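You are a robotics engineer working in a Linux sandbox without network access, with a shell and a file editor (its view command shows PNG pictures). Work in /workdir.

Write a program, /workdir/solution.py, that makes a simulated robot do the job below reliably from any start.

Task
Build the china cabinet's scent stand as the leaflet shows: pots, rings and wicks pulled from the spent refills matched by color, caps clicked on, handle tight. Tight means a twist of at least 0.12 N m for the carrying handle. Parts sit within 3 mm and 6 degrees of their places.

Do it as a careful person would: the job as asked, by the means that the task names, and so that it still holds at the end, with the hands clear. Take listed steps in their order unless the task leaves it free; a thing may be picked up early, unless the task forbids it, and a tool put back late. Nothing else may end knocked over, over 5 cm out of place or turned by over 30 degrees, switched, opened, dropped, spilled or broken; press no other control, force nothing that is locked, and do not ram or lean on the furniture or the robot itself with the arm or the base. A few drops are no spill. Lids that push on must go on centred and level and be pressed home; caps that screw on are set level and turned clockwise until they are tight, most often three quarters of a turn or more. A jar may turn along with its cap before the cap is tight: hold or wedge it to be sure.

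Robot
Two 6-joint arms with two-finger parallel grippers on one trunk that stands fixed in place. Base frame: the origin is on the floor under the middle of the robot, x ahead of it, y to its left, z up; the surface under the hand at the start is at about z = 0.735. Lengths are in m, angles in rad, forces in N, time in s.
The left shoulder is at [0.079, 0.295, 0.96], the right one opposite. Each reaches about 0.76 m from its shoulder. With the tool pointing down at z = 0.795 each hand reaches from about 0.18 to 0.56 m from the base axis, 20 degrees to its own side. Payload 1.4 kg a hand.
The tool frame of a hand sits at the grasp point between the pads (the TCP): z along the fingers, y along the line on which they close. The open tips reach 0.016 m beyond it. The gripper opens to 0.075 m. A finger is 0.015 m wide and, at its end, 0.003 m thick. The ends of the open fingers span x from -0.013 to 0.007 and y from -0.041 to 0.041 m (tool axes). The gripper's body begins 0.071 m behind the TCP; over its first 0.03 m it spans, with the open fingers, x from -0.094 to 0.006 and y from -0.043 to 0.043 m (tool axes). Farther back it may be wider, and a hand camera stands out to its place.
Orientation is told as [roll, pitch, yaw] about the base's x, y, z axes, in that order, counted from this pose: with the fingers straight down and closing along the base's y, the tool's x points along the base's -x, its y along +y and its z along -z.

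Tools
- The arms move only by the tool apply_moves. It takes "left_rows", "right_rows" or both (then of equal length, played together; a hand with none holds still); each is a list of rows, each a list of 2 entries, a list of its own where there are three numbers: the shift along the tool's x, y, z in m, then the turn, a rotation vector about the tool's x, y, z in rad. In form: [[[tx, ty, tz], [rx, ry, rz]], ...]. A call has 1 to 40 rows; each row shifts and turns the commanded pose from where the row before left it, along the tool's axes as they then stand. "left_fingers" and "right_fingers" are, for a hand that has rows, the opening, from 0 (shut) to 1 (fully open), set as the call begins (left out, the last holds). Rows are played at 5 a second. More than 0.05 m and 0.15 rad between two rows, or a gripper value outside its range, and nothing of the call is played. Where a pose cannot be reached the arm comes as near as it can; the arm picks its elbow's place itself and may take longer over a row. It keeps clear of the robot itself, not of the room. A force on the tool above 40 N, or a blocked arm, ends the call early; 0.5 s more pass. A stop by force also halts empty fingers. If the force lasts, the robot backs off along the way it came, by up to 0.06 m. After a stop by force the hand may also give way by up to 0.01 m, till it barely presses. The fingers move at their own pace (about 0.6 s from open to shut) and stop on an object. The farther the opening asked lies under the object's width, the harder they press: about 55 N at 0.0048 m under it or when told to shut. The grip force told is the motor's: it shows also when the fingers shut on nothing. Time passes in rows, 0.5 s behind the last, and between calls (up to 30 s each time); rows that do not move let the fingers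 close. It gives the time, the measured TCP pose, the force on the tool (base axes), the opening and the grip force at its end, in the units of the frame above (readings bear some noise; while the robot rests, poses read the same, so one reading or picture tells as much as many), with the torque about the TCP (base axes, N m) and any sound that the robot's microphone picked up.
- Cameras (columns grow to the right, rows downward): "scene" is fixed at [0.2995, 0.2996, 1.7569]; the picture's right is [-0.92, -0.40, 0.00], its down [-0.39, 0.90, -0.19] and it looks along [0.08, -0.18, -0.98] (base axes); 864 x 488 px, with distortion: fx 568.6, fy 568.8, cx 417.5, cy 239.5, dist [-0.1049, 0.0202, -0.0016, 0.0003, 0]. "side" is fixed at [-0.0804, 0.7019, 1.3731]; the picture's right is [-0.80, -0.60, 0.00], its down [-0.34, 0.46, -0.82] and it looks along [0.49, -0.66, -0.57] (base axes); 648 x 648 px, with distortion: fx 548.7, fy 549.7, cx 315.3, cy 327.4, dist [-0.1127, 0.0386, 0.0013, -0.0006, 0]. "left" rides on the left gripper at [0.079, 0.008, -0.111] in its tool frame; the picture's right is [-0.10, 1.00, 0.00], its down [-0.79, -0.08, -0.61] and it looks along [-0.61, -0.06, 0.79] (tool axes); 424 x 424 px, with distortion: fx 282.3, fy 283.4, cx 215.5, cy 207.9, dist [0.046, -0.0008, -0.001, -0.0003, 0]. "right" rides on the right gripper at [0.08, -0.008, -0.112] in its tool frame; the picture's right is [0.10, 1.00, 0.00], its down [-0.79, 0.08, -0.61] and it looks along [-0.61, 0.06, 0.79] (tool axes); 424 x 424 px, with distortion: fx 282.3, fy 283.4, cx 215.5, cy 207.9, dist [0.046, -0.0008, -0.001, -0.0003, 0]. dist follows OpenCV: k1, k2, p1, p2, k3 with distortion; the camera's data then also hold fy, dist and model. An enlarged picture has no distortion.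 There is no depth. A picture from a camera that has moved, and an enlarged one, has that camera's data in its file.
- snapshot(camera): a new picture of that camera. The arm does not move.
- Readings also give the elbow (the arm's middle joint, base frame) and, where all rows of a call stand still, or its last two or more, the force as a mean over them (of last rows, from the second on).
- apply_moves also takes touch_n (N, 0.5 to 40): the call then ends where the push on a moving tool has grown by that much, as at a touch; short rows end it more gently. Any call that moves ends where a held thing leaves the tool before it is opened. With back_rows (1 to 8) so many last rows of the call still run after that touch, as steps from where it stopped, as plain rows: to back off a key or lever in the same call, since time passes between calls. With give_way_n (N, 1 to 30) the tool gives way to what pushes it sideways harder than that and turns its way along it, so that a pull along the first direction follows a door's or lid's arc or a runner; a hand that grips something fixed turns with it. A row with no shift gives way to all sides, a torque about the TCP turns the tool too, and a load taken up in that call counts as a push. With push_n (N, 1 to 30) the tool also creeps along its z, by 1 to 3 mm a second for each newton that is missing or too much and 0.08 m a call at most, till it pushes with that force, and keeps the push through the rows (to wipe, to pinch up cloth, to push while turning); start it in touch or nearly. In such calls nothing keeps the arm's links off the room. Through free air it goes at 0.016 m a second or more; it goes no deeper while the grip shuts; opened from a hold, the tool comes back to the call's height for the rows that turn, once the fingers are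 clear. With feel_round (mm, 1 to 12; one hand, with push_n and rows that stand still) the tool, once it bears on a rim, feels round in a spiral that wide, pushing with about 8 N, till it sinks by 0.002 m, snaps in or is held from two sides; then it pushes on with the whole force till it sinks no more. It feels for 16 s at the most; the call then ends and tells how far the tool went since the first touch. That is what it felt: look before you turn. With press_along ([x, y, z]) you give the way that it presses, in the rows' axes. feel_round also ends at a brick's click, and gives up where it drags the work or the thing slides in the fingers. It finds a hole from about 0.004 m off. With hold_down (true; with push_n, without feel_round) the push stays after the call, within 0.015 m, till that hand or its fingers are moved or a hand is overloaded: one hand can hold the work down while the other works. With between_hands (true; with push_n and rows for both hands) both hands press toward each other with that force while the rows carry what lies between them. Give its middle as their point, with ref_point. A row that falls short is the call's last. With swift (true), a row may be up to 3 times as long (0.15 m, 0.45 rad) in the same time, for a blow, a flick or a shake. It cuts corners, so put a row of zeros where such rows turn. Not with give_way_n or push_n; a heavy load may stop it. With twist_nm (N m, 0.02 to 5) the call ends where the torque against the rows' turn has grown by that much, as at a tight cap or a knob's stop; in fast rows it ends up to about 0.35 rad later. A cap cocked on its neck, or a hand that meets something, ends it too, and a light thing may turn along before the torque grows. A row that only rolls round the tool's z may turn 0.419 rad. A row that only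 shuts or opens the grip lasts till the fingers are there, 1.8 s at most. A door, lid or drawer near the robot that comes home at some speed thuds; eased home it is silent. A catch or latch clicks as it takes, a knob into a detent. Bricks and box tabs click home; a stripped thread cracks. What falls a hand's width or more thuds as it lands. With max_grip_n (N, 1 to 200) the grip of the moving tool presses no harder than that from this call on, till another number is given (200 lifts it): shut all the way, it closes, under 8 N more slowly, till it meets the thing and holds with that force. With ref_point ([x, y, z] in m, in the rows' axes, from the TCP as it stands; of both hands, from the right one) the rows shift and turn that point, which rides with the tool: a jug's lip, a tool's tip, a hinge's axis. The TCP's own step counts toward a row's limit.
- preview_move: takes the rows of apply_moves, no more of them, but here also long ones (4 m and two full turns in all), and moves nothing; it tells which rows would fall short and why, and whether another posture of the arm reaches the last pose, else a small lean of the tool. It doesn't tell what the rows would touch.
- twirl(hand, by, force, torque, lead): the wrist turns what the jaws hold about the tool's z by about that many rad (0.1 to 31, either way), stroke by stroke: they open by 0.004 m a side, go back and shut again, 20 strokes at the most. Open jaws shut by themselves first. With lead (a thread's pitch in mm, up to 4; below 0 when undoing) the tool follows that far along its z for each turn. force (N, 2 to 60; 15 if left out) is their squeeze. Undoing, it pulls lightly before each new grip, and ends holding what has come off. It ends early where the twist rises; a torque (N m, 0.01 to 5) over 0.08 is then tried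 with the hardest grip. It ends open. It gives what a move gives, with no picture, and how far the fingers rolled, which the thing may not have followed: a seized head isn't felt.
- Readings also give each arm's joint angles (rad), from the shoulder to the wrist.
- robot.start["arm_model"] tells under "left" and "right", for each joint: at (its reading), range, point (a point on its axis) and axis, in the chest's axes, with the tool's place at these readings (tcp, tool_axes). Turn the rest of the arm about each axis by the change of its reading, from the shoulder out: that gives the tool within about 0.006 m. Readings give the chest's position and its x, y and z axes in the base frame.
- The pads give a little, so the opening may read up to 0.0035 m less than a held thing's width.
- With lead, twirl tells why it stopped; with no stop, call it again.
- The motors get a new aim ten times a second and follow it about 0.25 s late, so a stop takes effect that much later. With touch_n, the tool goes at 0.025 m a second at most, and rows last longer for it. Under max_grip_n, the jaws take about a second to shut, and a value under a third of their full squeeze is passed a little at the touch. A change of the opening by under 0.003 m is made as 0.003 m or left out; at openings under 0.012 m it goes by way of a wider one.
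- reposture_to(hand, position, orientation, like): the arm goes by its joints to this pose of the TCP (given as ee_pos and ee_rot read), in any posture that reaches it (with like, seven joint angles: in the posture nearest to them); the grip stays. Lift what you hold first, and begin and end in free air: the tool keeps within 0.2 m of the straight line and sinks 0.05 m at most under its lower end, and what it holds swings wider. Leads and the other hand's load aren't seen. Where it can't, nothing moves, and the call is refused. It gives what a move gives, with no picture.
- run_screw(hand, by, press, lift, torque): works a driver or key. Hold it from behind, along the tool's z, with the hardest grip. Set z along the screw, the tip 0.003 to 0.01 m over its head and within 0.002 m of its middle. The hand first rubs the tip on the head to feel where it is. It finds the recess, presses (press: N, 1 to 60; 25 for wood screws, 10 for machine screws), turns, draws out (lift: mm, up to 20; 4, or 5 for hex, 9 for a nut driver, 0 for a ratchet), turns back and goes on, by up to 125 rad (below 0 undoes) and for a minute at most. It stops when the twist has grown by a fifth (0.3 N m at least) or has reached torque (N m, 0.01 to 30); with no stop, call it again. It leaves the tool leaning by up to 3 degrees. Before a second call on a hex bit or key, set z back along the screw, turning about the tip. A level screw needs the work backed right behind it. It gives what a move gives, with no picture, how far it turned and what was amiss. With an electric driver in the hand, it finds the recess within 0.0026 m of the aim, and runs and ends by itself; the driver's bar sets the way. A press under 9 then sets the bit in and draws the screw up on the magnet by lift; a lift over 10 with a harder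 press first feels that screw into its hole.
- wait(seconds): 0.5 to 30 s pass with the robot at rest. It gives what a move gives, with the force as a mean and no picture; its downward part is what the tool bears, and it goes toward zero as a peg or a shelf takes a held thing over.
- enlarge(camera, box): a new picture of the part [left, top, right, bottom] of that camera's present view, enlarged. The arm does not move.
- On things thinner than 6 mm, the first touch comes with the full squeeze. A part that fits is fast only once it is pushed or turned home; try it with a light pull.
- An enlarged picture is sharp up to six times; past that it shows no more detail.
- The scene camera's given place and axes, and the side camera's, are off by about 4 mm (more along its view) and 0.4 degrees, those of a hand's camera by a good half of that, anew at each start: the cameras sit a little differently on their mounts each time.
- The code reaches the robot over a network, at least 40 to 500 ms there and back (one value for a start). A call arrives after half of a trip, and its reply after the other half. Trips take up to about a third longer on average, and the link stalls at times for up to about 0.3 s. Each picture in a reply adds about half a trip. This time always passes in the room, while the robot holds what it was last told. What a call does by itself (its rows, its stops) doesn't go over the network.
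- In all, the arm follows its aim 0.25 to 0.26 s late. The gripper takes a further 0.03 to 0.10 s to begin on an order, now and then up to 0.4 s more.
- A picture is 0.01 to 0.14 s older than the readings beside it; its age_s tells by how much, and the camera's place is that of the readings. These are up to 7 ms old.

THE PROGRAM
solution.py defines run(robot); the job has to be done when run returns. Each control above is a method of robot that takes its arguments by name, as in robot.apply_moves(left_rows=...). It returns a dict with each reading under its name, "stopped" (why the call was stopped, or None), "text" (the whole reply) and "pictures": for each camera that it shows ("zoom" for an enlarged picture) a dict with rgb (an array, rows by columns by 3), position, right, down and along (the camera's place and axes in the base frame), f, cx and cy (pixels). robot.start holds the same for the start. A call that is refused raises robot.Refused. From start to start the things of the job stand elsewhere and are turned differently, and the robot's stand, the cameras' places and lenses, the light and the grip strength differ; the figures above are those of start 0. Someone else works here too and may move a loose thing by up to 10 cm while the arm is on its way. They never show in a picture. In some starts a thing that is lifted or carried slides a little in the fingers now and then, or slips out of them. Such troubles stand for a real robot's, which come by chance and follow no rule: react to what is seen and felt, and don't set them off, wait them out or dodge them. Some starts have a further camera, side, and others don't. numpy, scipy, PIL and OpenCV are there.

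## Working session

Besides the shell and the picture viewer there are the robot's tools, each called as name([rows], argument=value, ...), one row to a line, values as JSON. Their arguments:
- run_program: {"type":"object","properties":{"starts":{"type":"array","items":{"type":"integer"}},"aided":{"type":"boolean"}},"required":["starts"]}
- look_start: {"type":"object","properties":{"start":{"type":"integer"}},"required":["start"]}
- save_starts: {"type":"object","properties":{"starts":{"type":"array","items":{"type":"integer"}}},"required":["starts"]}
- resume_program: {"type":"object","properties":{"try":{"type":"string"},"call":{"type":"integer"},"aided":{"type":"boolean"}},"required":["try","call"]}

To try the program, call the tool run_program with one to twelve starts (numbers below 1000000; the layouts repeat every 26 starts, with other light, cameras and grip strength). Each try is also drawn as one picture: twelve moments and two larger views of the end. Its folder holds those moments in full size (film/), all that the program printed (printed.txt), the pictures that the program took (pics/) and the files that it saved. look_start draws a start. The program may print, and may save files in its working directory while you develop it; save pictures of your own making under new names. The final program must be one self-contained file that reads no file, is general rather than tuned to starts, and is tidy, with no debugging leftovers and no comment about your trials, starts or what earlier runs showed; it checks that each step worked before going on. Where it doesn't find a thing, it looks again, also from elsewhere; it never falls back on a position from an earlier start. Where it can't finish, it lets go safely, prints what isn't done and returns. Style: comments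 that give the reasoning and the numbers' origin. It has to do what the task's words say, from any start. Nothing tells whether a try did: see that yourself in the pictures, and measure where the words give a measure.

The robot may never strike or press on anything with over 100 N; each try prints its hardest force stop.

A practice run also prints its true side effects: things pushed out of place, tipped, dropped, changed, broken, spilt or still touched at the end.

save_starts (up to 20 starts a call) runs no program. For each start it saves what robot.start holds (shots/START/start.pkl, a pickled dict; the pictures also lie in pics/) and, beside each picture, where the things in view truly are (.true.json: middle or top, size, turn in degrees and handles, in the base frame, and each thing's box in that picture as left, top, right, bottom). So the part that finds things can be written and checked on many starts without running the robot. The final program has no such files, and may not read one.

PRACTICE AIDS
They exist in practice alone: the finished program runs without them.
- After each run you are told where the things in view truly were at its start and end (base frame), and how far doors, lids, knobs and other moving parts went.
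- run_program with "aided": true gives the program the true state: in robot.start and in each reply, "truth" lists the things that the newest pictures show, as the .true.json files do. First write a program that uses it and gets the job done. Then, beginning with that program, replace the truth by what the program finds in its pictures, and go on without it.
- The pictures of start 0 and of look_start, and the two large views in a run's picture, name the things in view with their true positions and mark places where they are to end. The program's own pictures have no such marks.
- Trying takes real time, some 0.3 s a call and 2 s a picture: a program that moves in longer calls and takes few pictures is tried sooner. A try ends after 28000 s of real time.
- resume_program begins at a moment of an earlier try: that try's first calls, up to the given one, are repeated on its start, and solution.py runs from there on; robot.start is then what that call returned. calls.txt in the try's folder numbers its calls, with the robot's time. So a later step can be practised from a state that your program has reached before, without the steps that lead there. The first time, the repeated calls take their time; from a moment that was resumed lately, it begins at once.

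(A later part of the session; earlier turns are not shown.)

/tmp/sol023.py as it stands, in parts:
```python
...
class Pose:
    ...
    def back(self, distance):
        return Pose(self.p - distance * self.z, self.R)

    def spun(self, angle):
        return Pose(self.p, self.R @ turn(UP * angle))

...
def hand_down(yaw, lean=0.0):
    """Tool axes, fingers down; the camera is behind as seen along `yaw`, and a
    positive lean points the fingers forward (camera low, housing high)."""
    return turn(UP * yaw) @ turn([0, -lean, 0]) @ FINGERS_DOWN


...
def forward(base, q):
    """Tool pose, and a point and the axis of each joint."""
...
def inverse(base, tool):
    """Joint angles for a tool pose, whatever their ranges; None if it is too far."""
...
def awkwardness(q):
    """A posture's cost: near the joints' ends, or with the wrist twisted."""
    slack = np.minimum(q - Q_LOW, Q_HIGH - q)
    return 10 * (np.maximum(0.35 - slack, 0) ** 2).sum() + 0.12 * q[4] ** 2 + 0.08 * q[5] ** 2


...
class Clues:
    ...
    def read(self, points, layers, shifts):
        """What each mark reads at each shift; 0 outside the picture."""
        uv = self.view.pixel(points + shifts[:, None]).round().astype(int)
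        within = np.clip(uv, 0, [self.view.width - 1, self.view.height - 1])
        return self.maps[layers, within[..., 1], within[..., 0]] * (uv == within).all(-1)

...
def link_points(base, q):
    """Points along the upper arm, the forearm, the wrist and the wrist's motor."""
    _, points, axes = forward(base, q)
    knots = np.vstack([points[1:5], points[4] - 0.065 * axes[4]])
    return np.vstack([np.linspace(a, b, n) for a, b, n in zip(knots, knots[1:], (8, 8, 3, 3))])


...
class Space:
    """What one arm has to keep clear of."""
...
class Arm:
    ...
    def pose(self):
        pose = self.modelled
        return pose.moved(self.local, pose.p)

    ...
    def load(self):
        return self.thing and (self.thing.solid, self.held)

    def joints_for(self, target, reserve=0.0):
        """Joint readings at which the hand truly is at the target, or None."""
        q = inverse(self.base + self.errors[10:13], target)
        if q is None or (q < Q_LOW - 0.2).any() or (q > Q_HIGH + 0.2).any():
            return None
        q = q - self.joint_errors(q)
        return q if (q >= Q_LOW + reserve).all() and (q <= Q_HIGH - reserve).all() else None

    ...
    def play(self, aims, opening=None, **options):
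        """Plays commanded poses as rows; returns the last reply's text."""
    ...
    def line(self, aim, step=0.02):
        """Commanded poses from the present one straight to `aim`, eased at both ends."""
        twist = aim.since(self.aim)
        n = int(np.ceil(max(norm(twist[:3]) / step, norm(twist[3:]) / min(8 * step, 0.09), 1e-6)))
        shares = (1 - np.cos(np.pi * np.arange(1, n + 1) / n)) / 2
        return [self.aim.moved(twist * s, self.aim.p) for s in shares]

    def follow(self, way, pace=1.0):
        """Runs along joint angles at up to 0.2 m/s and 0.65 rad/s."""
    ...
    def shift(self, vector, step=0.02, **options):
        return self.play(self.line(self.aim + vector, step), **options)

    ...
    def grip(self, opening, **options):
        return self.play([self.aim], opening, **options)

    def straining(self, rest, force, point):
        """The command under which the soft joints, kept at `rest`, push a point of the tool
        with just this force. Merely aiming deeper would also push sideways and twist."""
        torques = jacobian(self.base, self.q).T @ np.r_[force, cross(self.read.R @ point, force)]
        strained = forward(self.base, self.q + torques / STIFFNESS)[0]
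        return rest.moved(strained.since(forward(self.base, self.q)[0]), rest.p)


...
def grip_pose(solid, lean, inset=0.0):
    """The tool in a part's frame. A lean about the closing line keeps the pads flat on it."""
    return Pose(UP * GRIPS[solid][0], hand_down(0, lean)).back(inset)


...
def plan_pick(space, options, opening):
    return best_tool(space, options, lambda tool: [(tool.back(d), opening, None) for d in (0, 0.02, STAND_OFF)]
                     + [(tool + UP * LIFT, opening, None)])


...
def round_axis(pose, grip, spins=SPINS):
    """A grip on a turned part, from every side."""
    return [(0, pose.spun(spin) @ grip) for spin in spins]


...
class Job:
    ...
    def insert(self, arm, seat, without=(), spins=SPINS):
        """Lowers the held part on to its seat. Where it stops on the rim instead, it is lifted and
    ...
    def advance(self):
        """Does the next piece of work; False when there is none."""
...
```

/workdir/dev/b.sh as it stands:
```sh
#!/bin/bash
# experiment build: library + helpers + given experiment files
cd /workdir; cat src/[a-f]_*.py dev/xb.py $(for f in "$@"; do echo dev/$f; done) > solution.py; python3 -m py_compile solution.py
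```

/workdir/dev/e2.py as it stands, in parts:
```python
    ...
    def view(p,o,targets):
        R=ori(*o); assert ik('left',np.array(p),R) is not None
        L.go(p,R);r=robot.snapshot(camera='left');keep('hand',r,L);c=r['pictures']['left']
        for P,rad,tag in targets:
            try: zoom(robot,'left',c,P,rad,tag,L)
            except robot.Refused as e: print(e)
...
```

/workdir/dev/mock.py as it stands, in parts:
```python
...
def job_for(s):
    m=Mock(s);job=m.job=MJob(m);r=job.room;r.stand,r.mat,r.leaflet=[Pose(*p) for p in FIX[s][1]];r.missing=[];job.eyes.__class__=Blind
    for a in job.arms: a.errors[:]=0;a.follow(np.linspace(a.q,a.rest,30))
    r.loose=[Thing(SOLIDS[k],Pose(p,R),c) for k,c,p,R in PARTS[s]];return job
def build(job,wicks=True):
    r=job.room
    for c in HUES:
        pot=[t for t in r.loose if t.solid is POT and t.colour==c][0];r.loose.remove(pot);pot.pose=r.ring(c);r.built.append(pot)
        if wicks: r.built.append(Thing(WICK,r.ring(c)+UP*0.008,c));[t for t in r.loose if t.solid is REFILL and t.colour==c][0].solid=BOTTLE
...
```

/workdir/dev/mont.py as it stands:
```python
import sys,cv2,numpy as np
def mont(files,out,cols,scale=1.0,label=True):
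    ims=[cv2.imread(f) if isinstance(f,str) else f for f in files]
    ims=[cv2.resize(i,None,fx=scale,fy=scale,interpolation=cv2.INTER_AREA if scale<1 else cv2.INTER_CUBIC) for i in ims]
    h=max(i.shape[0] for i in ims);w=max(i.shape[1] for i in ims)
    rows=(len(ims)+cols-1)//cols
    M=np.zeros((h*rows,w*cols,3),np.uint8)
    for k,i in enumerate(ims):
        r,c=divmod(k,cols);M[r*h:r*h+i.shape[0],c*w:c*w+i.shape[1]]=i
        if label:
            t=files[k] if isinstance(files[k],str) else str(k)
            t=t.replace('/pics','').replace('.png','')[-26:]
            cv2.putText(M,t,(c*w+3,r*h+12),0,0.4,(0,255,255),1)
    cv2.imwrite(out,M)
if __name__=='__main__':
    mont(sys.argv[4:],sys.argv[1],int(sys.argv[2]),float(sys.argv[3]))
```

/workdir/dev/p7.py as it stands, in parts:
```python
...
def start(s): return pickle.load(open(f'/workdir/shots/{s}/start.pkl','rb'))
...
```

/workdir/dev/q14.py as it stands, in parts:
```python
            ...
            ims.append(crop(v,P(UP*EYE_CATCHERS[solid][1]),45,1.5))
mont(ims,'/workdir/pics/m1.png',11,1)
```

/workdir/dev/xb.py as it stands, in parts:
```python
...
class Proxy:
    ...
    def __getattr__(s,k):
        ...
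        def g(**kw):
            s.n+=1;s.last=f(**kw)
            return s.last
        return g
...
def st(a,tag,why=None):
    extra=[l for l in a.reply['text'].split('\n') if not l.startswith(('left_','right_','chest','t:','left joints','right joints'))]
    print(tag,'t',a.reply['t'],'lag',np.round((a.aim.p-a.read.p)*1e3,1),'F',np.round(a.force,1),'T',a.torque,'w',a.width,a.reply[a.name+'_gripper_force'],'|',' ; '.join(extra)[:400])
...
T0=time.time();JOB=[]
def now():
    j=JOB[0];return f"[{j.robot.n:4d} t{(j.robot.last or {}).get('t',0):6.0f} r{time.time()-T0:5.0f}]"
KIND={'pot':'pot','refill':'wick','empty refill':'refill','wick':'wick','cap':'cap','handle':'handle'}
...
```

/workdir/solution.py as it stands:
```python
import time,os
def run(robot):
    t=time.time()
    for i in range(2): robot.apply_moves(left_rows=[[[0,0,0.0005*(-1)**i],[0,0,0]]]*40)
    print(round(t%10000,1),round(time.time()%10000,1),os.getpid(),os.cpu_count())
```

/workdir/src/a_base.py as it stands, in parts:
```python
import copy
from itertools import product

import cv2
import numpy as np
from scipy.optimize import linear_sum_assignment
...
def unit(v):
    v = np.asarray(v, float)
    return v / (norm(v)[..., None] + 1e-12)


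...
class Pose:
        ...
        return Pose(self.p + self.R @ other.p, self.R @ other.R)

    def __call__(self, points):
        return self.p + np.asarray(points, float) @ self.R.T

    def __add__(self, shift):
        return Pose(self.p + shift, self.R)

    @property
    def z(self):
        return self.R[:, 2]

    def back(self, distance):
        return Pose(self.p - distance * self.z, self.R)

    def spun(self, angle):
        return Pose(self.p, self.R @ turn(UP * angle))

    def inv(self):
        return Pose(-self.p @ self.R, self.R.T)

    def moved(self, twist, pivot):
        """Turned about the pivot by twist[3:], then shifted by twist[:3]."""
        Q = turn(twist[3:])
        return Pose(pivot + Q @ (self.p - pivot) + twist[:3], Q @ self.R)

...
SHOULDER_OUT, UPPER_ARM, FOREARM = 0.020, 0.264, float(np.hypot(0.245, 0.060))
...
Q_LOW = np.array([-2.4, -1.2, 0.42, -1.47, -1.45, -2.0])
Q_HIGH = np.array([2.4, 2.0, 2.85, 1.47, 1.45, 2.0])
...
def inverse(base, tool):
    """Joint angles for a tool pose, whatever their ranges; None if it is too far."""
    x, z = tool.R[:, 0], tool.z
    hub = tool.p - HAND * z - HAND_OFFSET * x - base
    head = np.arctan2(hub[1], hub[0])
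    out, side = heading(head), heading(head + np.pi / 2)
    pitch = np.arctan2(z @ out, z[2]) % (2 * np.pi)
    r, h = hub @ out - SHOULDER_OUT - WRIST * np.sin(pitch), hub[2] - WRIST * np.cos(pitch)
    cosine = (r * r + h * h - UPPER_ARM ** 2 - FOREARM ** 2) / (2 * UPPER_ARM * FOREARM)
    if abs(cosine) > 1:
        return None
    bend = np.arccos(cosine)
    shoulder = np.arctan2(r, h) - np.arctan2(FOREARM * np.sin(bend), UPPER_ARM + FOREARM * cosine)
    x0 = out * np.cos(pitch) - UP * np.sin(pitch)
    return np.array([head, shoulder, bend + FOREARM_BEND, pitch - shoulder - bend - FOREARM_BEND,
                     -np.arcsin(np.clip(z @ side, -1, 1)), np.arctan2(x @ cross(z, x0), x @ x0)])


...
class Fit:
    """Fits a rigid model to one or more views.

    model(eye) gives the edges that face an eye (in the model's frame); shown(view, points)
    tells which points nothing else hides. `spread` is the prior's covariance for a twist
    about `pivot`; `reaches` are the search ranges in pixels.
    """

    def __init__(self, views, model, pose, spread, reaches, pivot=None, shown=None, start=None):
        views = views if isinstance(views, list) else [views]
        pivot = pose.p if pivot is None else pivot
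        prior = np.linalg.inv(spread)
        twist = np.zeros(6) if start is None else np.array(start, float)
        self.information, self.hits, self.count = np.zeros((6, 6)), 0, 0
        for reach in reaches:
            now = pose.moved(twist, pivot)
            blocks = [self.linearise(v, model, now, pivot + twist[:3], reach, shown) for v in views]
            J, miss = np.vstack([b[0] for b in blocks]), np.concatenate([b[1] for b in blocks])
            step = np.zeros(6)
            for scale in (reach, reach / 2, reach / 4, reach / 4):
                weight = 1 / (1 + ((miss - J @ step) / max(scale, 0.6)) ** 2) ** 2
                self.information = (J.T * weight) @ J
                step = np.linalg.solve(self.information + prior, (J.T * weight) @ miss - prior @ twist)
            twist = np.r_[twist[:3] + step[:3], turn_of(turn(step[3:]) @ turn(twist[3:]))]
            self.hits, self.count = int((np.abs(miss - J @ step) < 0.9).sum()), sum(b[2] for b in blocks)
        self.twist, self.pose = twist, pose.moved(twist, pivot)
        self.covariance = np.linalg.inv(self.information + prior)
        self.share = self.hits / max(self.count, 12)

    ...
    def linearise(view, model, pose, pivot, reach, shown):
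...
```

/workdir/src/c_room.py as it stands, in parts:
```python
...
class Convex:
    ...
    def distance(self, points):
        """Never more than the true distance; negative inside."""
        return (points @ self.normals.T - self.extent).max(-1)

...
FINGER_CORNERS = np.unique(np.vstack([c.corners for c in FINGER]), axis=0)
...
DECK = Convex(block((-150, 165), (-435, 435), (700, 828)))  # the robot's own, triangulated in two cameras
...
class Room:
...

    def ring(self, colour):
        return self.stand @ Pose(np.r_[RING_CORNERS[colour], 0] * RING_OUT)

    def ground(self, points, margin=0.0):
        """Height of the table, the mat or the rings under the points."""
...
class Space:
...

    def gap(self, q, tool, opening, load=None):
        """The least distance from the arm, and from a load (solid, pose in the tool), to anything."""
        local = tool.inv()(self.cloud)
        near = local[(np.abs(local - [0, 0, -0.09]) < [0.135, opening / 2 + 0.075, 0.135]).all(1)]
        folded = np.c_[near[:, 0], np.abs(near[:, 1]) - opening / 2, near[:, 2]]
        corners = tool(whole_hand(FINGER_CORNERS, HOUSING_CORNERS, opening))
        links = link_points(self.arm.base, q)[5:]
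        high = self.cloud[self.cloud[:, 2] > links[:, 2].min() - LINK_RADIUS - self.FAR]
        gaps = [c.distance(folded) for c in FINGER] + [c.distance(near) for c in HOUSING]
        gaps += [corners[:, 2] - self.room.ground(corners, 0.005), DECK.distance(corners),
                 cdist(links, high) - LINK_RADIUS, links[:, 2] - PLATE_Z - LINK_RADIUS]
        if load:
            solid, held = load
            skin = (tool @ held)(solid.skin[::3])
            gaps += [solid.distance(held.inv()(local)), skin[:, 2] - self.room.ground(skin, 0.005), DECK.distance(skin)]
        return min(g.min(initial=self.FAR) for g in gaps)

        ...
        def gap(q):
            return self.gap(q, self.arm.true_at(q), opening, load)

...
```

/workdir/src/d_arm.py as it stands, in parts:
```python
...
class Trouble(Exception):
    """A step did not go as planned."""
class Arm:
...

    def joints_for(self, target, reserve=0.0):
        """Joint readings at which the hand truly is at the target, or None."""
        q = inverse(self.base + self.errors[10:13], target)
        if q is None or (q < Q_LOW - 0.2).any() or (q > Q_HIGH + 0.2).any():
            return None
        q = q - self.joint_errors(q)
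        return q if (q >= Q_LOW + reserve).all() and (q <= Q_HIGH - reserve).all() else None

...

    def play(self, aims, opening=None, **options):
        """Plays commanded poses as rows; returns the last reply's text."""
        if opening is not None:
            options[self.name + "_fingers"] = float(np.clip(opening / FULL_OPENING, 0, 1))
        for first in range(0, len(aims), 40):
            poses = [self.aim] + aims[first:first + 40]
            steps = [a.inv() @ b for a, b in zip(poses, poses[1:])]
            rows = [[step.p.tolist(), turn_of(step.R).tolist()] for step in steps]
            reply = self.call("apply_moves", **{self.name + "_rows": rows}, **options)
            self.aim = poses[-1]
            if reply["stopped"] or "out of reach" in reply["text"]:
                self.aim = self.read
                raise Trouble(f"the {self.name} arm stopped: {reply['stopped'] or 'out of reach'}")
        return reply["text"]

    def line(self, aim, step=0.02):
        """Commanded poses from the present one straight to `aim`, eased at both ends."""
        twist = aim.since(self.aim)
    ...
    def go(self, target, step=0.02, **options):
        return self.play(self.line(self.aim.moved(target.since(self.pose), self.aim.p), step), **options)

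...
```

```bash
cd /workdir && ls runs/023*/pics | grep zoom.png | awk -F_ '$1>=436 && $1<=520' | tr '\n' ' '; python3 - <<'E'
import sys;sys.path.insert(0,'dev')
import cv2,glob
from mont import mont
ims=[]
for f in sorted(glob.glob('runs/023*/pics/*_zoom.png')):
    n=int(f.split('/')[-1].split('_')[0])
    if 436<=n<=535:
        im=cv2.imread(f)
        if im.shape[0]==424: cv2.putText(im,str(n),(5,20),0,.7,(0,255,255),2);ims.append(im)
mont(ims,'pics/m1.png',4,0.9)
E
```

```text
450_zoom.png 454_zoom.png 456_zoom.png 466_zoom.png 475_zoom.png 476_zoom.png 477_zoom.png 478_zoom.png 481_zoom.png 490_zoom.png 498_zoom.png 499_zoom.png 500_zoom.png 501_zoom.png 504_zoom.png 514_zoom.png 
```

View /workdir/pics/m1.png

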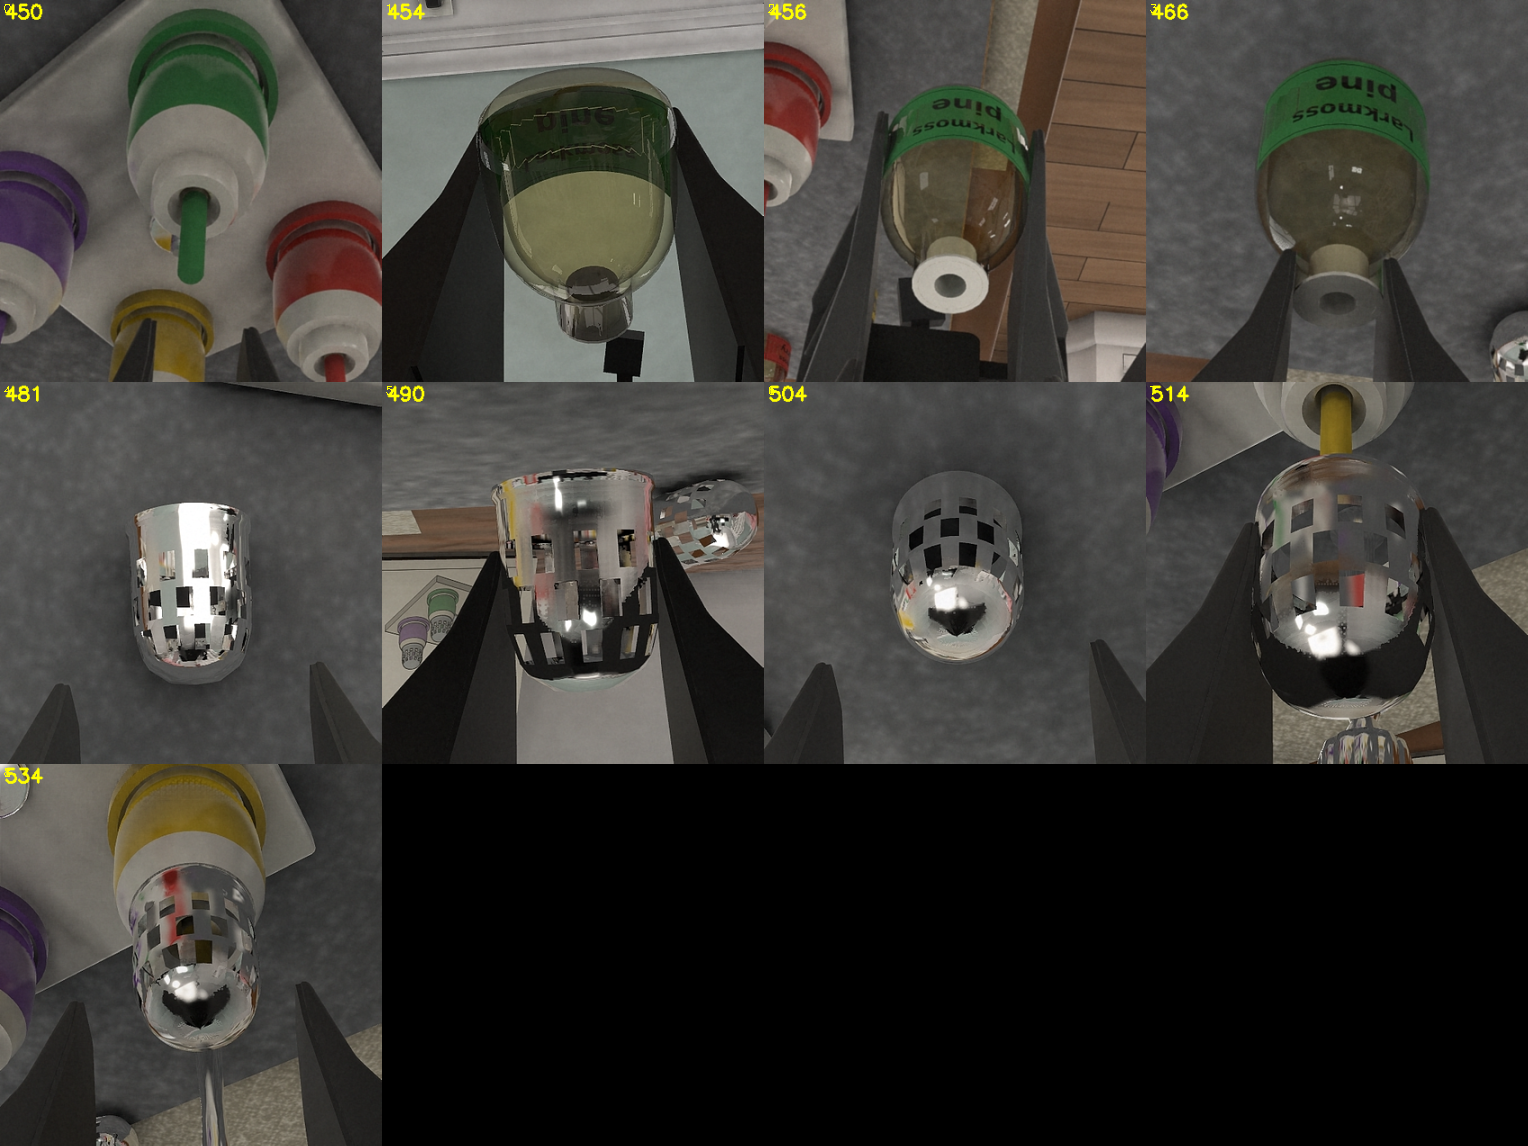

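```bash
cd /workdir && ls runs/023*/pics | grep png | awk -F_ '$1>=534 && $1<=600' | sort -n | tr '\n' ' '; sed -n 494,503p runs/023*/calls.txt; python3 - <<'E'
import sys;sys.path.insert(0,'dev')
import cv2,glob
from mont import mont
ims=[]
for f in sorted(glob.glob('runs/023*/pics/*_zoom.png')):
    n=int(f.split('/')[-1].split('_')[0])
    if 540<=n<=680:
        im=cv2.imread(f)
        if im.shape[0]==424: cv2.putText(im,str(n),(5,20),0,.7,(0,255,255),2);ims.append(im)
mont(ims,'pics/m1.png',4,0.8)
E
grep -B3 -A6 "left the tool" runs/023*/printed.txt
```

```text
534_zoom.png 536_scene.png 537_zoom.png 538_zoom.png 539_zoom.png 540_zoom.png 543_zoom.png 551_scene.png 552_zoom.png 553_zoom.png 554_zoom.png 555_zoom.png 558_zoom.png 571_scene.png 572_zoom.png 573_zoom.png 574_zoom.png 575_zoom.png 578_zoom.png 590_scene.png 591_zoom.png 592_zoom.png 593_zoom.png 594_zoom.png 597_zoom.png 494 812.3 s enlarge
495 819.0 s apply_moves
496 823.5 s apply_moves
497 823.8 s enlarge
498 826.0 s apply_moves
499 827.4 s apply_moves
500 828.8 s apply_moves
501 830.3 s apply_moves
502 831.5 s apply_moves
503 832.9 s apply_moves
[6916 t     0 r15754] survey loose 8 built 9 missing []
[6919 t     0 r15766]   close left cap  score 0.81 share 0.61/93 moved [0.5 1.5 0.1] [-1.6  1.5  2.6] est-true [-1.6 12.4  0.6] tilt 92.2/90 yaw 48/137.0
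[6922 t 11987 r15773] clasp left cap lean 10 w 0.0309
Setback: the left arm stopped: stopped in row 4 (left hand): the held thing left the tool; the commanded pose is now the measured one.
[6932 t     0 r15793] survey loose 8 built 9 missing []
[6935 t     0 r15804]   close left cap  score 0.80 share 0.45/94 moved [ 0.8  2.2 -4.2] [-1.6  1.6 -0.4] est-true [ 0.  14.2 -3.7] tilt 92.3/90 yaw 45/131.0
[6939 t 12018 r15811] clasp left cap lean 10 w 0.0314
[6945 t 12027 r15827] down left cap [0.4335 0.2006 0.7607]
[6951 t     0 r15840] survey loose 8 built 9 missing []
[6954 t     0 r15852]   close left cap  score 0.79 share 0.54/94 moved [ 2.   1.6 -4.4] [-0.3  0.3 -1.6] est-true [ 0.  14.5 -3.9] tilt 90.4/90 yaw 43/138.0
```

View /workdir/pics/m1.png

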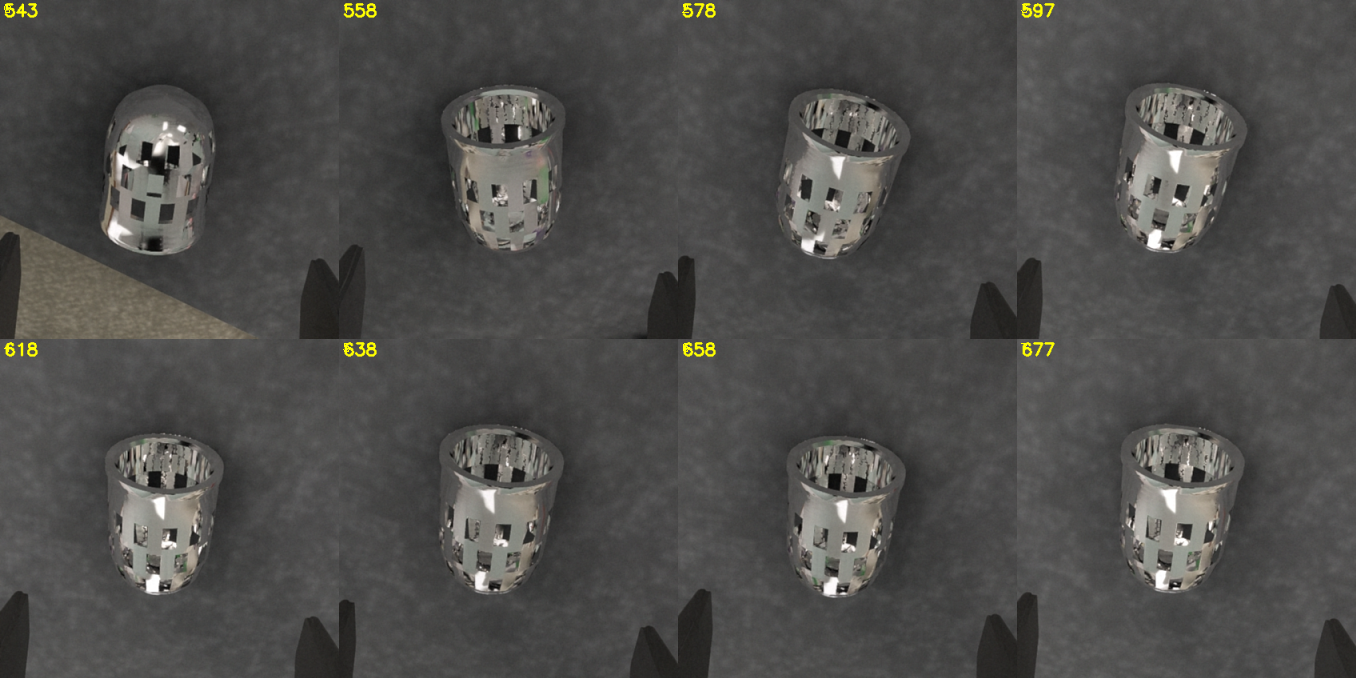

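```bash
cd /workdir && python3 - <<'E'
import sys;sys.path.insert(0,'dev')
import cv2,glob
from mont import mont
ims=[cv2.imread(glob.glob(f'runs/023*/pics/{n}_scene.png')[0])[0:330,330:864] for n in (536,551)]
mont(ims,'pics/m1.png',2,1.4)
E
grep -n "left the tool" -r runs/01[3-9]*/printed.txt | cut -c1-260; grep -n "max_grip" runs/014*/solution.py runs/015*/solution.py | cut -c1-200
```

```text
runs/014_start5/printed.txt:16:TROUBLE the right arm stopped: stopped in row 4 (right hand): the held thing left the tool; the commanded pose is now the measured one
runs/014_start5/printed.txt:44:<run_path>.Trouble: the right arm stopped: stopped in row 4 (right hand): the held thing left the tool; the commanded pose is now the measured one
runs/015_start5/printed.txt:27:TROUBLE the right arm stopped: stopped in row 4 (right hand): the held thing left the tool; the commanded pose is now the measured one
runs/018_start5/printed.txt:40:the left arm stopped: stopped in row 3 (left hand): the held thing left the tool; the commanded pose is now the measured one
runs/018_start5/printed.txt:41:stroke 15 t 287.6 lag [0. 0. 0.] F [ 0.2  0.4 -0.1] T [-0.02 -0.02  0.  ] w 0.0 41.5 | stopped in row 3 (left hand): the held thing left the tool; the commanded pose is now the measured one
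```

View /workdir/pics/m1.png

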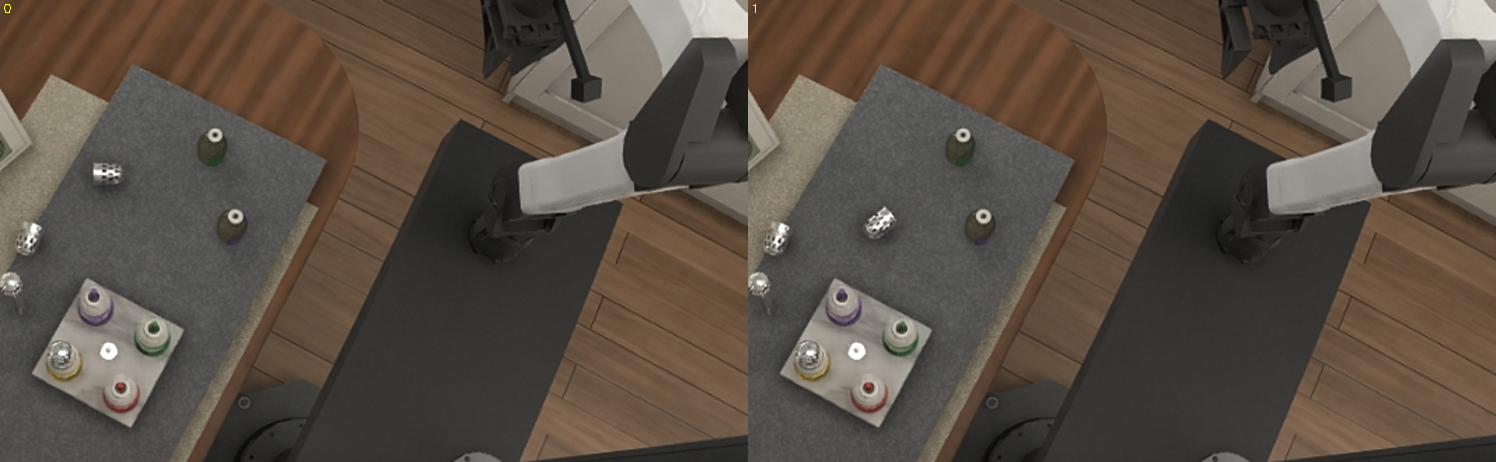

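```bash
cd /workdir && sed -n 1,22p runs/014_start5/printed.txt | cut -c1-220; echo; sed -n 18,36p runs/015_start5/printed.txt | cut -c1-220
```

```text
12 things
CKPT cal call 28 t 52.3 cpu 1
inspect yellow scent [0. 0. 0.] 0
held yellow scent [-0.1156  0.3855  0.4065] 2 model tilt 1.8 w 0.042 lean 52
stand True [-0.6008 -0.6119 -0.5819  2.2137  0.8464 -2.6263]
held yellow scent [ 1.1169 -0.4723  4.9076] 1 model tilt 1.4 w 0.042 lean 52
pot rests 0.0008995836944752922
[('yellow scent', [0.473, 0.09, 0.789], 0, -161.0)] [0.473 0.09  0.759]
inspect purple scent [0. 0. 0.] 0
held purple scent [ 1.1165 -1.1112 -0.3463] 2 model tilt 1.7 w 0.0411 lean 52
stand True [-0.5548  0.6    -0.5335 -2.6967  0.2938  1.6172]
held purple scent [-0.9371  0.0977  3.5145] 1 model tilt 1.3 w 0.0411 lean 52
pot rests 0.0020524258895657788
[('purple scent', [0.474, 0.004, 0.789], 0, 53.0)] [0.473 0.004 0.759]
inspect red scent [0. 0. 0.] 0
TROUBLE the right arm stopped: stopped in row 4 (right hand): the held thing left the tool; the commanded pose is now the measured one
Traceback (most recent call last):
  File "solution.py", line 1246, in run

[('red scent po', [0.387, 0.091, 0.789], 0, -84.0)] [0.387 0.09  0.759]
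inspect green scent [0. 0. 0.] 0
held green scent [-0.7397 -1.0257  0.1829] 1 model tilt 0.6 w 0.0414 lean 10
stand True [-0.07    0.3017 -0.4672  0.7055 -0.5891 -0.5576]
held green scent [-0.5484  0.7795 -0.0685] 1 model tilt 0.3 w 0.0414 lean 10
pot rests 0.0005668528428756092
[('green scent ', [0.387, 0.004, 0.789], 0, 133.0)] [0.387 0.004 0.759]
CKPT pots call 132 t 194.5 cpu 5
inspect lemon [0. 0. 0.] 0
TROUBLE the right arm stopped: stopped in row 4 (right hand): the held thing left the tool; the commanded pose is now the measured one
inspect lemon [-3.546  -6.2666 -0.5   ] 0
held lemon [-2.4739 -0.1276  1.2142] 1 model tilt 1.6 w 0.0053 lean 52
inspect lemon [-0.8253 -0.8911  4.8097] 2
1.0, 0.0, 0.0], [0.0, 1.0, 0.0], [0.0, 0.0, 1.0]]
heard: pop
held yellow wick [-2.855  -2.204   5.2366] 2 model tilt 0.5 w 0.0053 lean 52
stand False [0. 0. 0. 0. 0. 0.]
held yellow wick [-1.3184  0.0881  4.2028] 2 model tilt 0.4 w 0.0053 lean 52
wick rests 0.004993322867110517
```

```bash
cd /workdir && cat > dev/q20.py <<'E'
exec(open('/workdir/dev/mock.py').read().split("if __name__")[0])
job=job_for(0)
try:
    while job.advance(): pass
except Trouble as e: print(e)
arm=[a for a in job.arms if a.thing][0];th=arm.thing
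print(arm.name,th.home.p,job.room.stand.p)
sp=Space(job.room,arm)
for a in job.arms: print(a.name,a.q,a.pose.p)
tool=th.home@arm.held.inv()
for t,o,l in [(tool,arm.width+.013,None),(tool.back(.055),arm.width+.013,None),(tool+UP*.03,arm.width,arm.load)]:
    q=arm.joints_for(t);print(q,inverse(arm.base,t),q is not None and sp.gap(q,t,o,l),t.z)
E
python3 dev/q20.py
```

```text
no room to set the purple empty refill down
left [ 0.361 -0.104  0.743] [0.428 0.133 0.759]
left [-0.587 -0.139  2.16   0.637  0.389  0.625] [0.296 0.096 0.942]
right [ 0.576  0.312  2.216 -0.242 -1.165 -0.673] [0.313 0.033 0.912]
[-0.934  0.881  1.253  0.66  -0.033 -0.09 ] [-0.934  0.881  1.253  0.66  -0.033 -0.09 ] -0.035204111923353605 [ 0.229 -0.254 -0.94 ]
[-0.938  0.74   1.292  0.762 -0.034 -0.094] [-0.938  0.74   1.292  0.762 -0.034 -0.094] -0.0369126870776156 [ 0.229 -0.254 -0.94 ]
[-0.934  0.843  1.198  0.753 -0.033 -0.09 ] [-0.934  0.843  1.198  0.753 -0.033 -0.09 ] -0.03525360385843502 [ 0.229 -0.254 -0.94 ]
```

```bash
cd /workdir && cp -r src src_v1 && python3 - <<'E'
import cProfile,pstats,sys
sys.argv=['x']
exec(open('dev/mock.py').read().split("if __name__")[0])
job=job_for(5);build(job)
import timeit
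arm=job.arms[0];th=[t for t in job.room.loose if t.solid is CAP][0]
sp=Space(job.room,arm,[th],other=False)
tool=Pose([.42,.2,.77],hand_down(0,.3));q=arm.joints_for(tool)
for name,f in dict(inverse=lambda:inverse(arm.base,tool),joints=lambda:arm.joints_for(tool),gap=lambda:sp.gap(q,tool,.05),gapload=lambda:sp.gap(q,tool,.05,(CAP,Pose())),awk=lambda:awkwardness(q),back=lambda:tool.back(.1),mm=lambda:tool@tool,spun=lambda:tool.spun(.1),fw=lambda:forward(arm.base,q),links=lambda:link_points(arm.base,q),space=lambda:Space(job.room,arm,[th],other=False),pick=lambda:plan_pick(sp,round_axis(Pose([.42,.2,.743]),grip_pose(CAP,.3)),.05)).items():
    print(name,round(timeit.timeit(f,number=100)*1e4),'us')
print(len(sp.cloud))
E
```

```text
inverse 28 us
joints 104 us
gap 724 us
gapload 982 us
awk 4 us
back 2 us
mm 3 us
spun 7 us
fw 40 us
links 74 us
space 97 us
pick 67339 us
6341
```

```bash
cd /workdir && python3 - <<'E'
import pickle
s=pickle.load(open('shots/5/start.pkl','rb'))
m=s['arm_model']['left']
for k,v in m.items(): print(k,v)
E
cat > dev/e30.py <<'E'
def main(robot):
    job=Job(robot);L,R=job.arms
    for a in job.arms: a.errors[:]=0;a.follow(np.linspace(a.q,a.rest,30))
    a=L
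    # bare mat, far from the left base
    for P,lean in (([0.56,-0.0+0.047+0.38,0.79],20),):
        out=np.arctan2(P[1]-.3,P[0]-.06)
        a.grip(0)
        tool=Pose(P,hand_down(out,lean*DEG));q=a.joints_for(tool+UP*0.08);print(q)
        a.follow(np.linspace(a.q,q,30));a.go(tool);st(a,'free');a.shift(-UP*0.03,0.005);st(a,'touch')
        rest=a.aim
        try:
            for f in (8,16,20,24,28,32,36,40):
                a.play(a.line(a.straining(rest,-UP*f,UP*0.016),0.006));st(a,f'strain {f}')
        except Trouble as e: st(a,'T '+str(e))
        a.go(tool);st(a,'up');a.shift(-UP*0.03,0.005);st(a,'touch');q0=a.q
        for i in range(4):
            try: a.play([a.aim]*25,push_n=30,press_along=(a.aim.R.T@-UP).tolist());st(a,'push')
            except Trouble as e: st(a,'T '+str(e))
            print(a.read.p,a.q-q0)
        a.shift(UP*0.2);st(a,'up')
E
python3 - <<'E'
s=open('/workdir/dev/xb.py').read()
s=s.replace("            s.n+=1;s.last=f(**kw)\n","            s.n+=1\n            if s.n>LIMIT[0] or time.time()-T0>LIMIT[1]: raise SystemExit('dev limit')\n            s.last=f(**kw);s.t=s.last.get('t',getattr(s,'t',0))\n")
s=s.replace("LOG=[]\n","LOG=[];LIMIT=[1300,3300]\n")
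s=s.replace("""t{(j.robot.last or {}).get('t',0):6.0f} r{time.time()-T0:5.0f}]""","""t{getattr(j.robot,'t',0):5.0f} r{time.time()-T0:5.0f} c{time.process_time():4.0f}]""")
open('/workdir/dev/xb.py','w').write(s)
E
dev/b.sh e30.py
```

```text
at [-0.55798, 0.08884, 0.0, 1.78216, 1.26292, 1.58266, -0.55484]
range [[-2.58309, 3.01942], [-1.53589, 2.05949], [0.0, 0.0], [0.03491, 3.05433], [-1.53589, 1.53589], [0.03491, 3.10669], [-2.05949, 2.05949]]
point [[0.06, 0.3, -0.0409], [0.077, 0.3106, 0.0], [0.077, 0.3106, 0.0], [0.0968, 0.323, 0.263], [0.3104, 0.4563, 0.2478], [0.3444, 0.4775, 0.1741], [0.3109, 0.4571, 0.1385]]
axis [[0.0, 0.0, -1.0], [-0.5295, 0.8483, 0.0], [0.0, 0.0, 0.0], [-0.5295, 0.8483, 0.0], [-0.5295, 0.8483, 0.0], [0.8483, 0.5295, 0.0077], [-0.0003, -0.0141, 0.9999]]
slides [False, False, False, False, False, False, False]
tcp [0.2669, 0.4588, 0.0075]
tool_axes [[-1.0, -0.0032, -0.0003], [-0.0032, 0.9999, 0.0141], [0.0003, 0.0141, -0.9999]]
```

run_program(starts=[5], aided=true)

```text
start 5: the program ran to its end; ended at 57 s after 20 calls; force stops 0; side effects: none; picture: runs/025_start5/film.png
truly, at the start (base frame, m): yellow scent pot middle [0.368, -0.119, 0.773], turned 162.0 degrees; yellow wick middle [0.365, 0.282, 0.788], turned -99.0 degrees; purple scent pot middle [0.337, 0.189, 0.773], turned 101.0 degrees; purple wick middle [0.365, -0.188, 0.788], turned -93.0 degrees; red scent pot middle [0.473, -0.069, 0.773], turned -84.0 degrees; red wick middle [0.44, 0.377, 0.788], turned -87.0 degrees; green scent pot middle [0.434, 0.17, 0.773], turned 146.0 degrees; green wick middle [0.44, -0.283, 0.788], turned -81.0 degrees; pierced cap middle [0.497, 0.189, 0.759], turned 103.0 degrees; pierced cap middle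 [0.606, -0.034, 0.759], turned 100.0 degrees; pierced cap middle [0.58, 0.276, 0.759], turned 156.0 degrees; pierced cap middle [0.552, -0.176, 0.759], turned -153.0 degrees; carrying handle middle [0.565, 0.047, 0.808], turned 0.0 degrees; lilac refill bottle middle [0.365, -0.188, 0.773], turned -93.0 degrees; cherry refill bottle middle [0.44, 0.377, 0.773], turned -87.0 degrees; lemon refill bottle middle [0.365, 0.282, 0.773], turned -99.0 degrees
truly, at the end (base frame, m): yellow scent pot middle [0.368, -0.119, 0.773], turned 162.0 degrees; yellow wick middle [0.365, 0.282, 0.788], turned -99.0 degrees; purple scent pot middle [0.337, 0.189, 0.773], turned 101.0 degrees; purple wick middle [0.365, -0.188, 0.788], turned -93.0 degrees; red scent pot middle [0.473, -0.069, 0.773], turned -84.0 degrees; red wick middle [0.44, 0.377, 0.788], turned -87.0 degrees; green scent pot middle [0.434, 0.17, 0.773], turned 146.0 degrees; green wick middle [0.44, -0.283, 0.788], turned -81.0 degrees; pierced cap middle [0.491, 0.188, 0.759], turned -168.0 degrees; pierced cap middle [0.6, -0.035, 0.759], turned -171.0 degrees; pierced cap middle [0.58, 0.275, 0.759], turned -121.0 degrees; pierced cap middle [0.553, -0.177, 0.759], turned -70.0 degrees; carrying handle middle [0.565, 0.047, 0.808], turned 0.0 degrees; cherry refill bottle middle [0.44, 0.377, 0.773], turned -87.0 degrees; pink napkin middle [0.623, 0.544, 0.764], its own corners [[0.515, 0.609, 0.747], [0.592, 0.537, 0.736], [0.704, 0.492, 0.736], [0.634, 0.587, 0.756]], 15% lying open; lemon refill bottle middle [0.365, 0.282, 0.773], turned -99.0 degrees
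[0.2489 0.879  1.0018 0.9118 0.0001 0.0002]
free t 13.2 lag [-1.8  1.  -2.9] F [-1.2 -0.3  0.6] T [-0.03  0.04 -0.01] w 0.0 36.8 | 
touch t 15.4 lag [-1.1  1.  -2.7] F [-5.6 -0.6  1.3] T [-0.01  0.   -0.02] w 0.0 36.8 | 
strain 8 t 17.9 lag [-26.7  -6.2 -31.3] F [0.9 0.3 8.4] T [0. 0. 0.] w 0.0 36.8 | 
strain 16 t 20.1 lag [-54.9 -14.8 -57.6] F [ 0.  -0.9 16.4] T [ 0.04 -0.13  0.05] w 0.0 36.9 | 
strain 20 t 21.7 lag [-69.  -18.1 -68.8] F [ 0.4 -1.1 19.4] T [ 0.03  0.   -0.04] w 0.0 36.7 | 
strain 24 t 23.5 lag [-82.5 -22.4 -79.1] F [-1.7 -1.  22.2] T [ 0.08 -0.11  0.06] w 0.0 37.1 | 
strain 28 t 25.1 lag [-95.9 -24.9 -87.6] F [-0.3 -0.8 26.9] T [ 0.03 -0.16  0.03] w 0.0 36.3 | 
strain 32 t 26.7 lag [-108.8  -28.1  -91.6] F [-1.5 -1.2 27.6] T [ 0.07 -0.25  0.05] w 0.0 36.9 | 
T the left arm stopped: stopped in row 1 (left hand): the arm was blocked (hand on something outside); the commanded pose is now the measured one t 27.6 lag [0. 0. 0.] F [2.4 0.4 3.5] T [ 0.01  0.   -0.02] w 0.0 37.1 | stops so far: 1 ; stopped in row 1 (left hand): the arm was blocked (hand on something outside); the commanded pose is now the measured one
up t 28.8 lag [10.9  1.9 17.7] F [-2.6 -0.3  0.2] T [ 0.02 -0.05 -0.02] w 0.0 36.6 | stops so far: 1
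touch t 31.1 lag [7.8 1.6 1.8] F [-0.1  0.1  2.5] T [ 0.   -0.02  0.  ] w 0.0 37.2 | stops so far: 1
push t 36.9 lag [7.7 1.2 5.1] F [-14.5  -4.   30.5] T [0.02 0.07 0.01] w 0.0 36.3 | stops so far: 1
[0.5523 0.4258 0.7549] [ 0.     0.014 -0.016  0.008  0.     0.   ]
push t 42.7 lag [7.6 1.  5.2] F [-13.8  -3.4  31.3] T [0.01 0.07 0.03] w 0.0 36.5 | stops so far: 1
[0.5524 0.426  0.7548] [ 0.     0.015 -0.02   0.012  0.     0.   ]
push t 48.5 lag [7.6 1.2 5.2] F [-11.2  -3.3  30.9] T [-0.04  0.16  0.02] w 0.0 36.9 | stops so far: 1
[0.5524 0.4258 0.7548] [ 0.     0.015 -0.02   0.012  0.     0.   ]
push t 54.3 lag [7.5 1.1 5.2] F [-11.4  -2.7  30.6] T [-0.04  0.17 -0.04] w 0.0 37.0 | stops so far: 1
[0.5525 0.4259 0.7548] [ 0.     0.015 -0.02   0.012  0.     0.   ]
up t 57.1 lag [ 6.6  0.2 95. ] F [-0.3 -0.8 -1.8] T [ 0.06  0.03 -0.01] w 0.0 36.5 | stops so far: 1
```

```bash
cd /workdir
python3 - <<'E'
s=open('src/a_base.py').read()
s=s.replace("import copy\nfrom itertools import product\n","import copy\nfrom collections import namedtuple\nfrom functools import cache, partial\nfrom itertools import product\n")
s=s.replace('''    """Joint angles for a tool pose, whatever their ranges; None if it is too far."""''','''    """Joint angles for a tool pose, whatever their ranges; a straight arm if it is too far."""''')
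s=s.replace('''    cosine = (r * r + h * h - UPPER_ARM ** 2 - FOREARM ** 2) / (2 * UPPER_ARM * FOREARM)
    if abs(cosine) > 1:
        return None
''','''    cosine = min(max((r * r + h * h - UPPER_ARM ** 2 - FOREARM ** 2) / (2 * UPPER_ARM * FOREARM), -1), 1)
''')
s=s.replace('''    about `pivot`; `reaches` are the search ranges in pixels.
    """

    def __init__(self, views, model, pose, spread, reaches, pivot=None, shown=None, start=None):
        views = views if isinstance(views, list) else [views]
        pivot''','''    about `pivot`; `reaches` are the search ranges in pixels. Without `ranging`, the model's
    apparent size is not taken to tell its distance.
    """

    def __init__(self, view, model, pose, spread, reaches, pivot=None, shown=None, start=None, ranging=True):
        pivot''')
s=s.replace("Fits a rigid model to one or more views.","Fits a rigid model to a view.")
s=s.replace('''            now = pose.moved(twist, pivot)
            blocks = [self.linearise(v, model, now, pivot + twist[:3], reach, shown) for v in views]
            J, miss = np.vstack([b[0] for b in blocks]), np.concatenate([b[1] for b in blocks])
            step = np.zeros(6)
''','''            J, miss, self.count = self.linearise(view, model, pose.moved(twist, pivot), pivot + twist[:3], reach, shown)
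            if not ranging:
                ahead = unit(pivot - view.pose.p)
                J[:, :3] -= np.outer(J[:, :3] @ ahead, ahead)
            step = np.zeros(6)
''')
s=s.replace('''            self.hits, self.count = int((np.abs(miss - J @ step) < 0.9).sum()), sum(b[2] for b in blocks)
''','''            self.hits = int((np.abs(miss - J @ step) < 0.9).sum())
''')
s=s.replace('''        self.information, self.hits, self.count = np.zeros((6, 6)), 0, 0
''','')
s=s.replace("self.information","information")
open('src/a_base.py','w').write(s)

s=open('src/c_room.py').read()
s=s.replace('''    def gap(self, q, tool, opening, load=None):
        """The least distance from the arm, and from a load (solid, pose in the tool), to anything."""
''','''    def gap(self, q, tool, opening, load=None, grazing=1):
        """The least distance from the arm, and from a load (solid, pose in the tool), to anything.
        The fingers' height over the ground counts `grazing` times."""
''')
s=s.replace('''        gaps += [corners[:, 2] - self.room.ground(corners, 0.005), DECK.distance(corners),
                 cdist''','''        heights = corners[:, 2] - self.room.ground(corners, 0.005)
        heights[:2 * len(FINGER_CORNERS)] *= grazing
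        gaps += [heights, DECK.distance(corners),
                 cdist''')
s=s.replace('''    def ring(self, colour):''','''    def move_stand(self, pose):
        for thing in self.built:
            thing.pose = pose @ self.stand.inv() @ thing.pose
        self.stand = pose

    def ring(self, colour):''')
open('src/c_room.py','w').write(s)

s=open('src/d_arm.py').read()
s=s.replace("if q is None or (q < Q_LOW - 0.2).any()","if q[2] < Q_LOW[2] - 0.1 or (q < Q_LOW - 0.2).any()")
s=s.replace('''    def play(self, aims, opening=None, **options):
        """Plays commanded poses as rows; returns the last reply's text."""
''','''    def attainable(self, aim):
        """The command itself or, where that is out of reach, the pose at the joints' ends."""
        q = inverse(self.base, aim)
        limited = np.clip(q, Q_LOW - 0.05, Q_HIGH + 0.05)
        return aim if (limited == q).all() else forward(self.base, limited)[0]

    def play(self, aims, opening=None, **options):
        """Plays commanded poses as rows; returns the last reply's text."""
        aims = [self.attainable(aim) for aim in aims]
''')
s=s.replace('''                raise Trouble(f"the {self.name} arm stopped: {reply['stopped'] or 'out of reach'}")
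''','''                raise Trouble(f"the {self.name} arm stopped: {reply['stopped'] or 'out of reach'}")
            for arm in (self, self.other):
                if arm.lost:
                    raise Trouble(f"the {arm.thing} has slipped from the {arm.name} hand")
''')
s=s.replace('''    def joints_for(self''','''    @property
    def lost(self):
        return self.thing is not None and self.width < 0.002

    def joints_for(self''')
open('src/d_arm.py','w').write(s)
E
grep -n "def skin" -A8 src/d_arm.py; grep -n "skin(" src/*.py
```

```text
102:    def skin(self, tool=None, opening=None):
103-        """Points on the arm and its load, as it stands or with the tool elsewhere."""
104-        q, tool = (self.q, self.pose) if tool is None else (self.joints_for(tool), tool)
105-        hand = whole_hand(*(np.vstack([c.skin for c in part]) for part in (FINGER, HOUSING)), opening or self.width)
106-        links = (link_points(self.base, q)[:, None] + LINK_RADIUS * BEVELS).reshape(-1, 3)
107-        return np.vstack([tool(hand), links] + ([(tool @ self.held)(self.thing.solid.skin)] if self.thing else []))
108-
109-    def look(self, points=None, least=72):
110-        """A picture of the hand's camera, enlarged round the points if there are any."""
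src/c_room.py:125:        self.cloud = np.vstack(cloud + ([arm.other.skin()] if other else []))
src/d_arm.py:102:    def skin(self, tool=None, opening=None):
```

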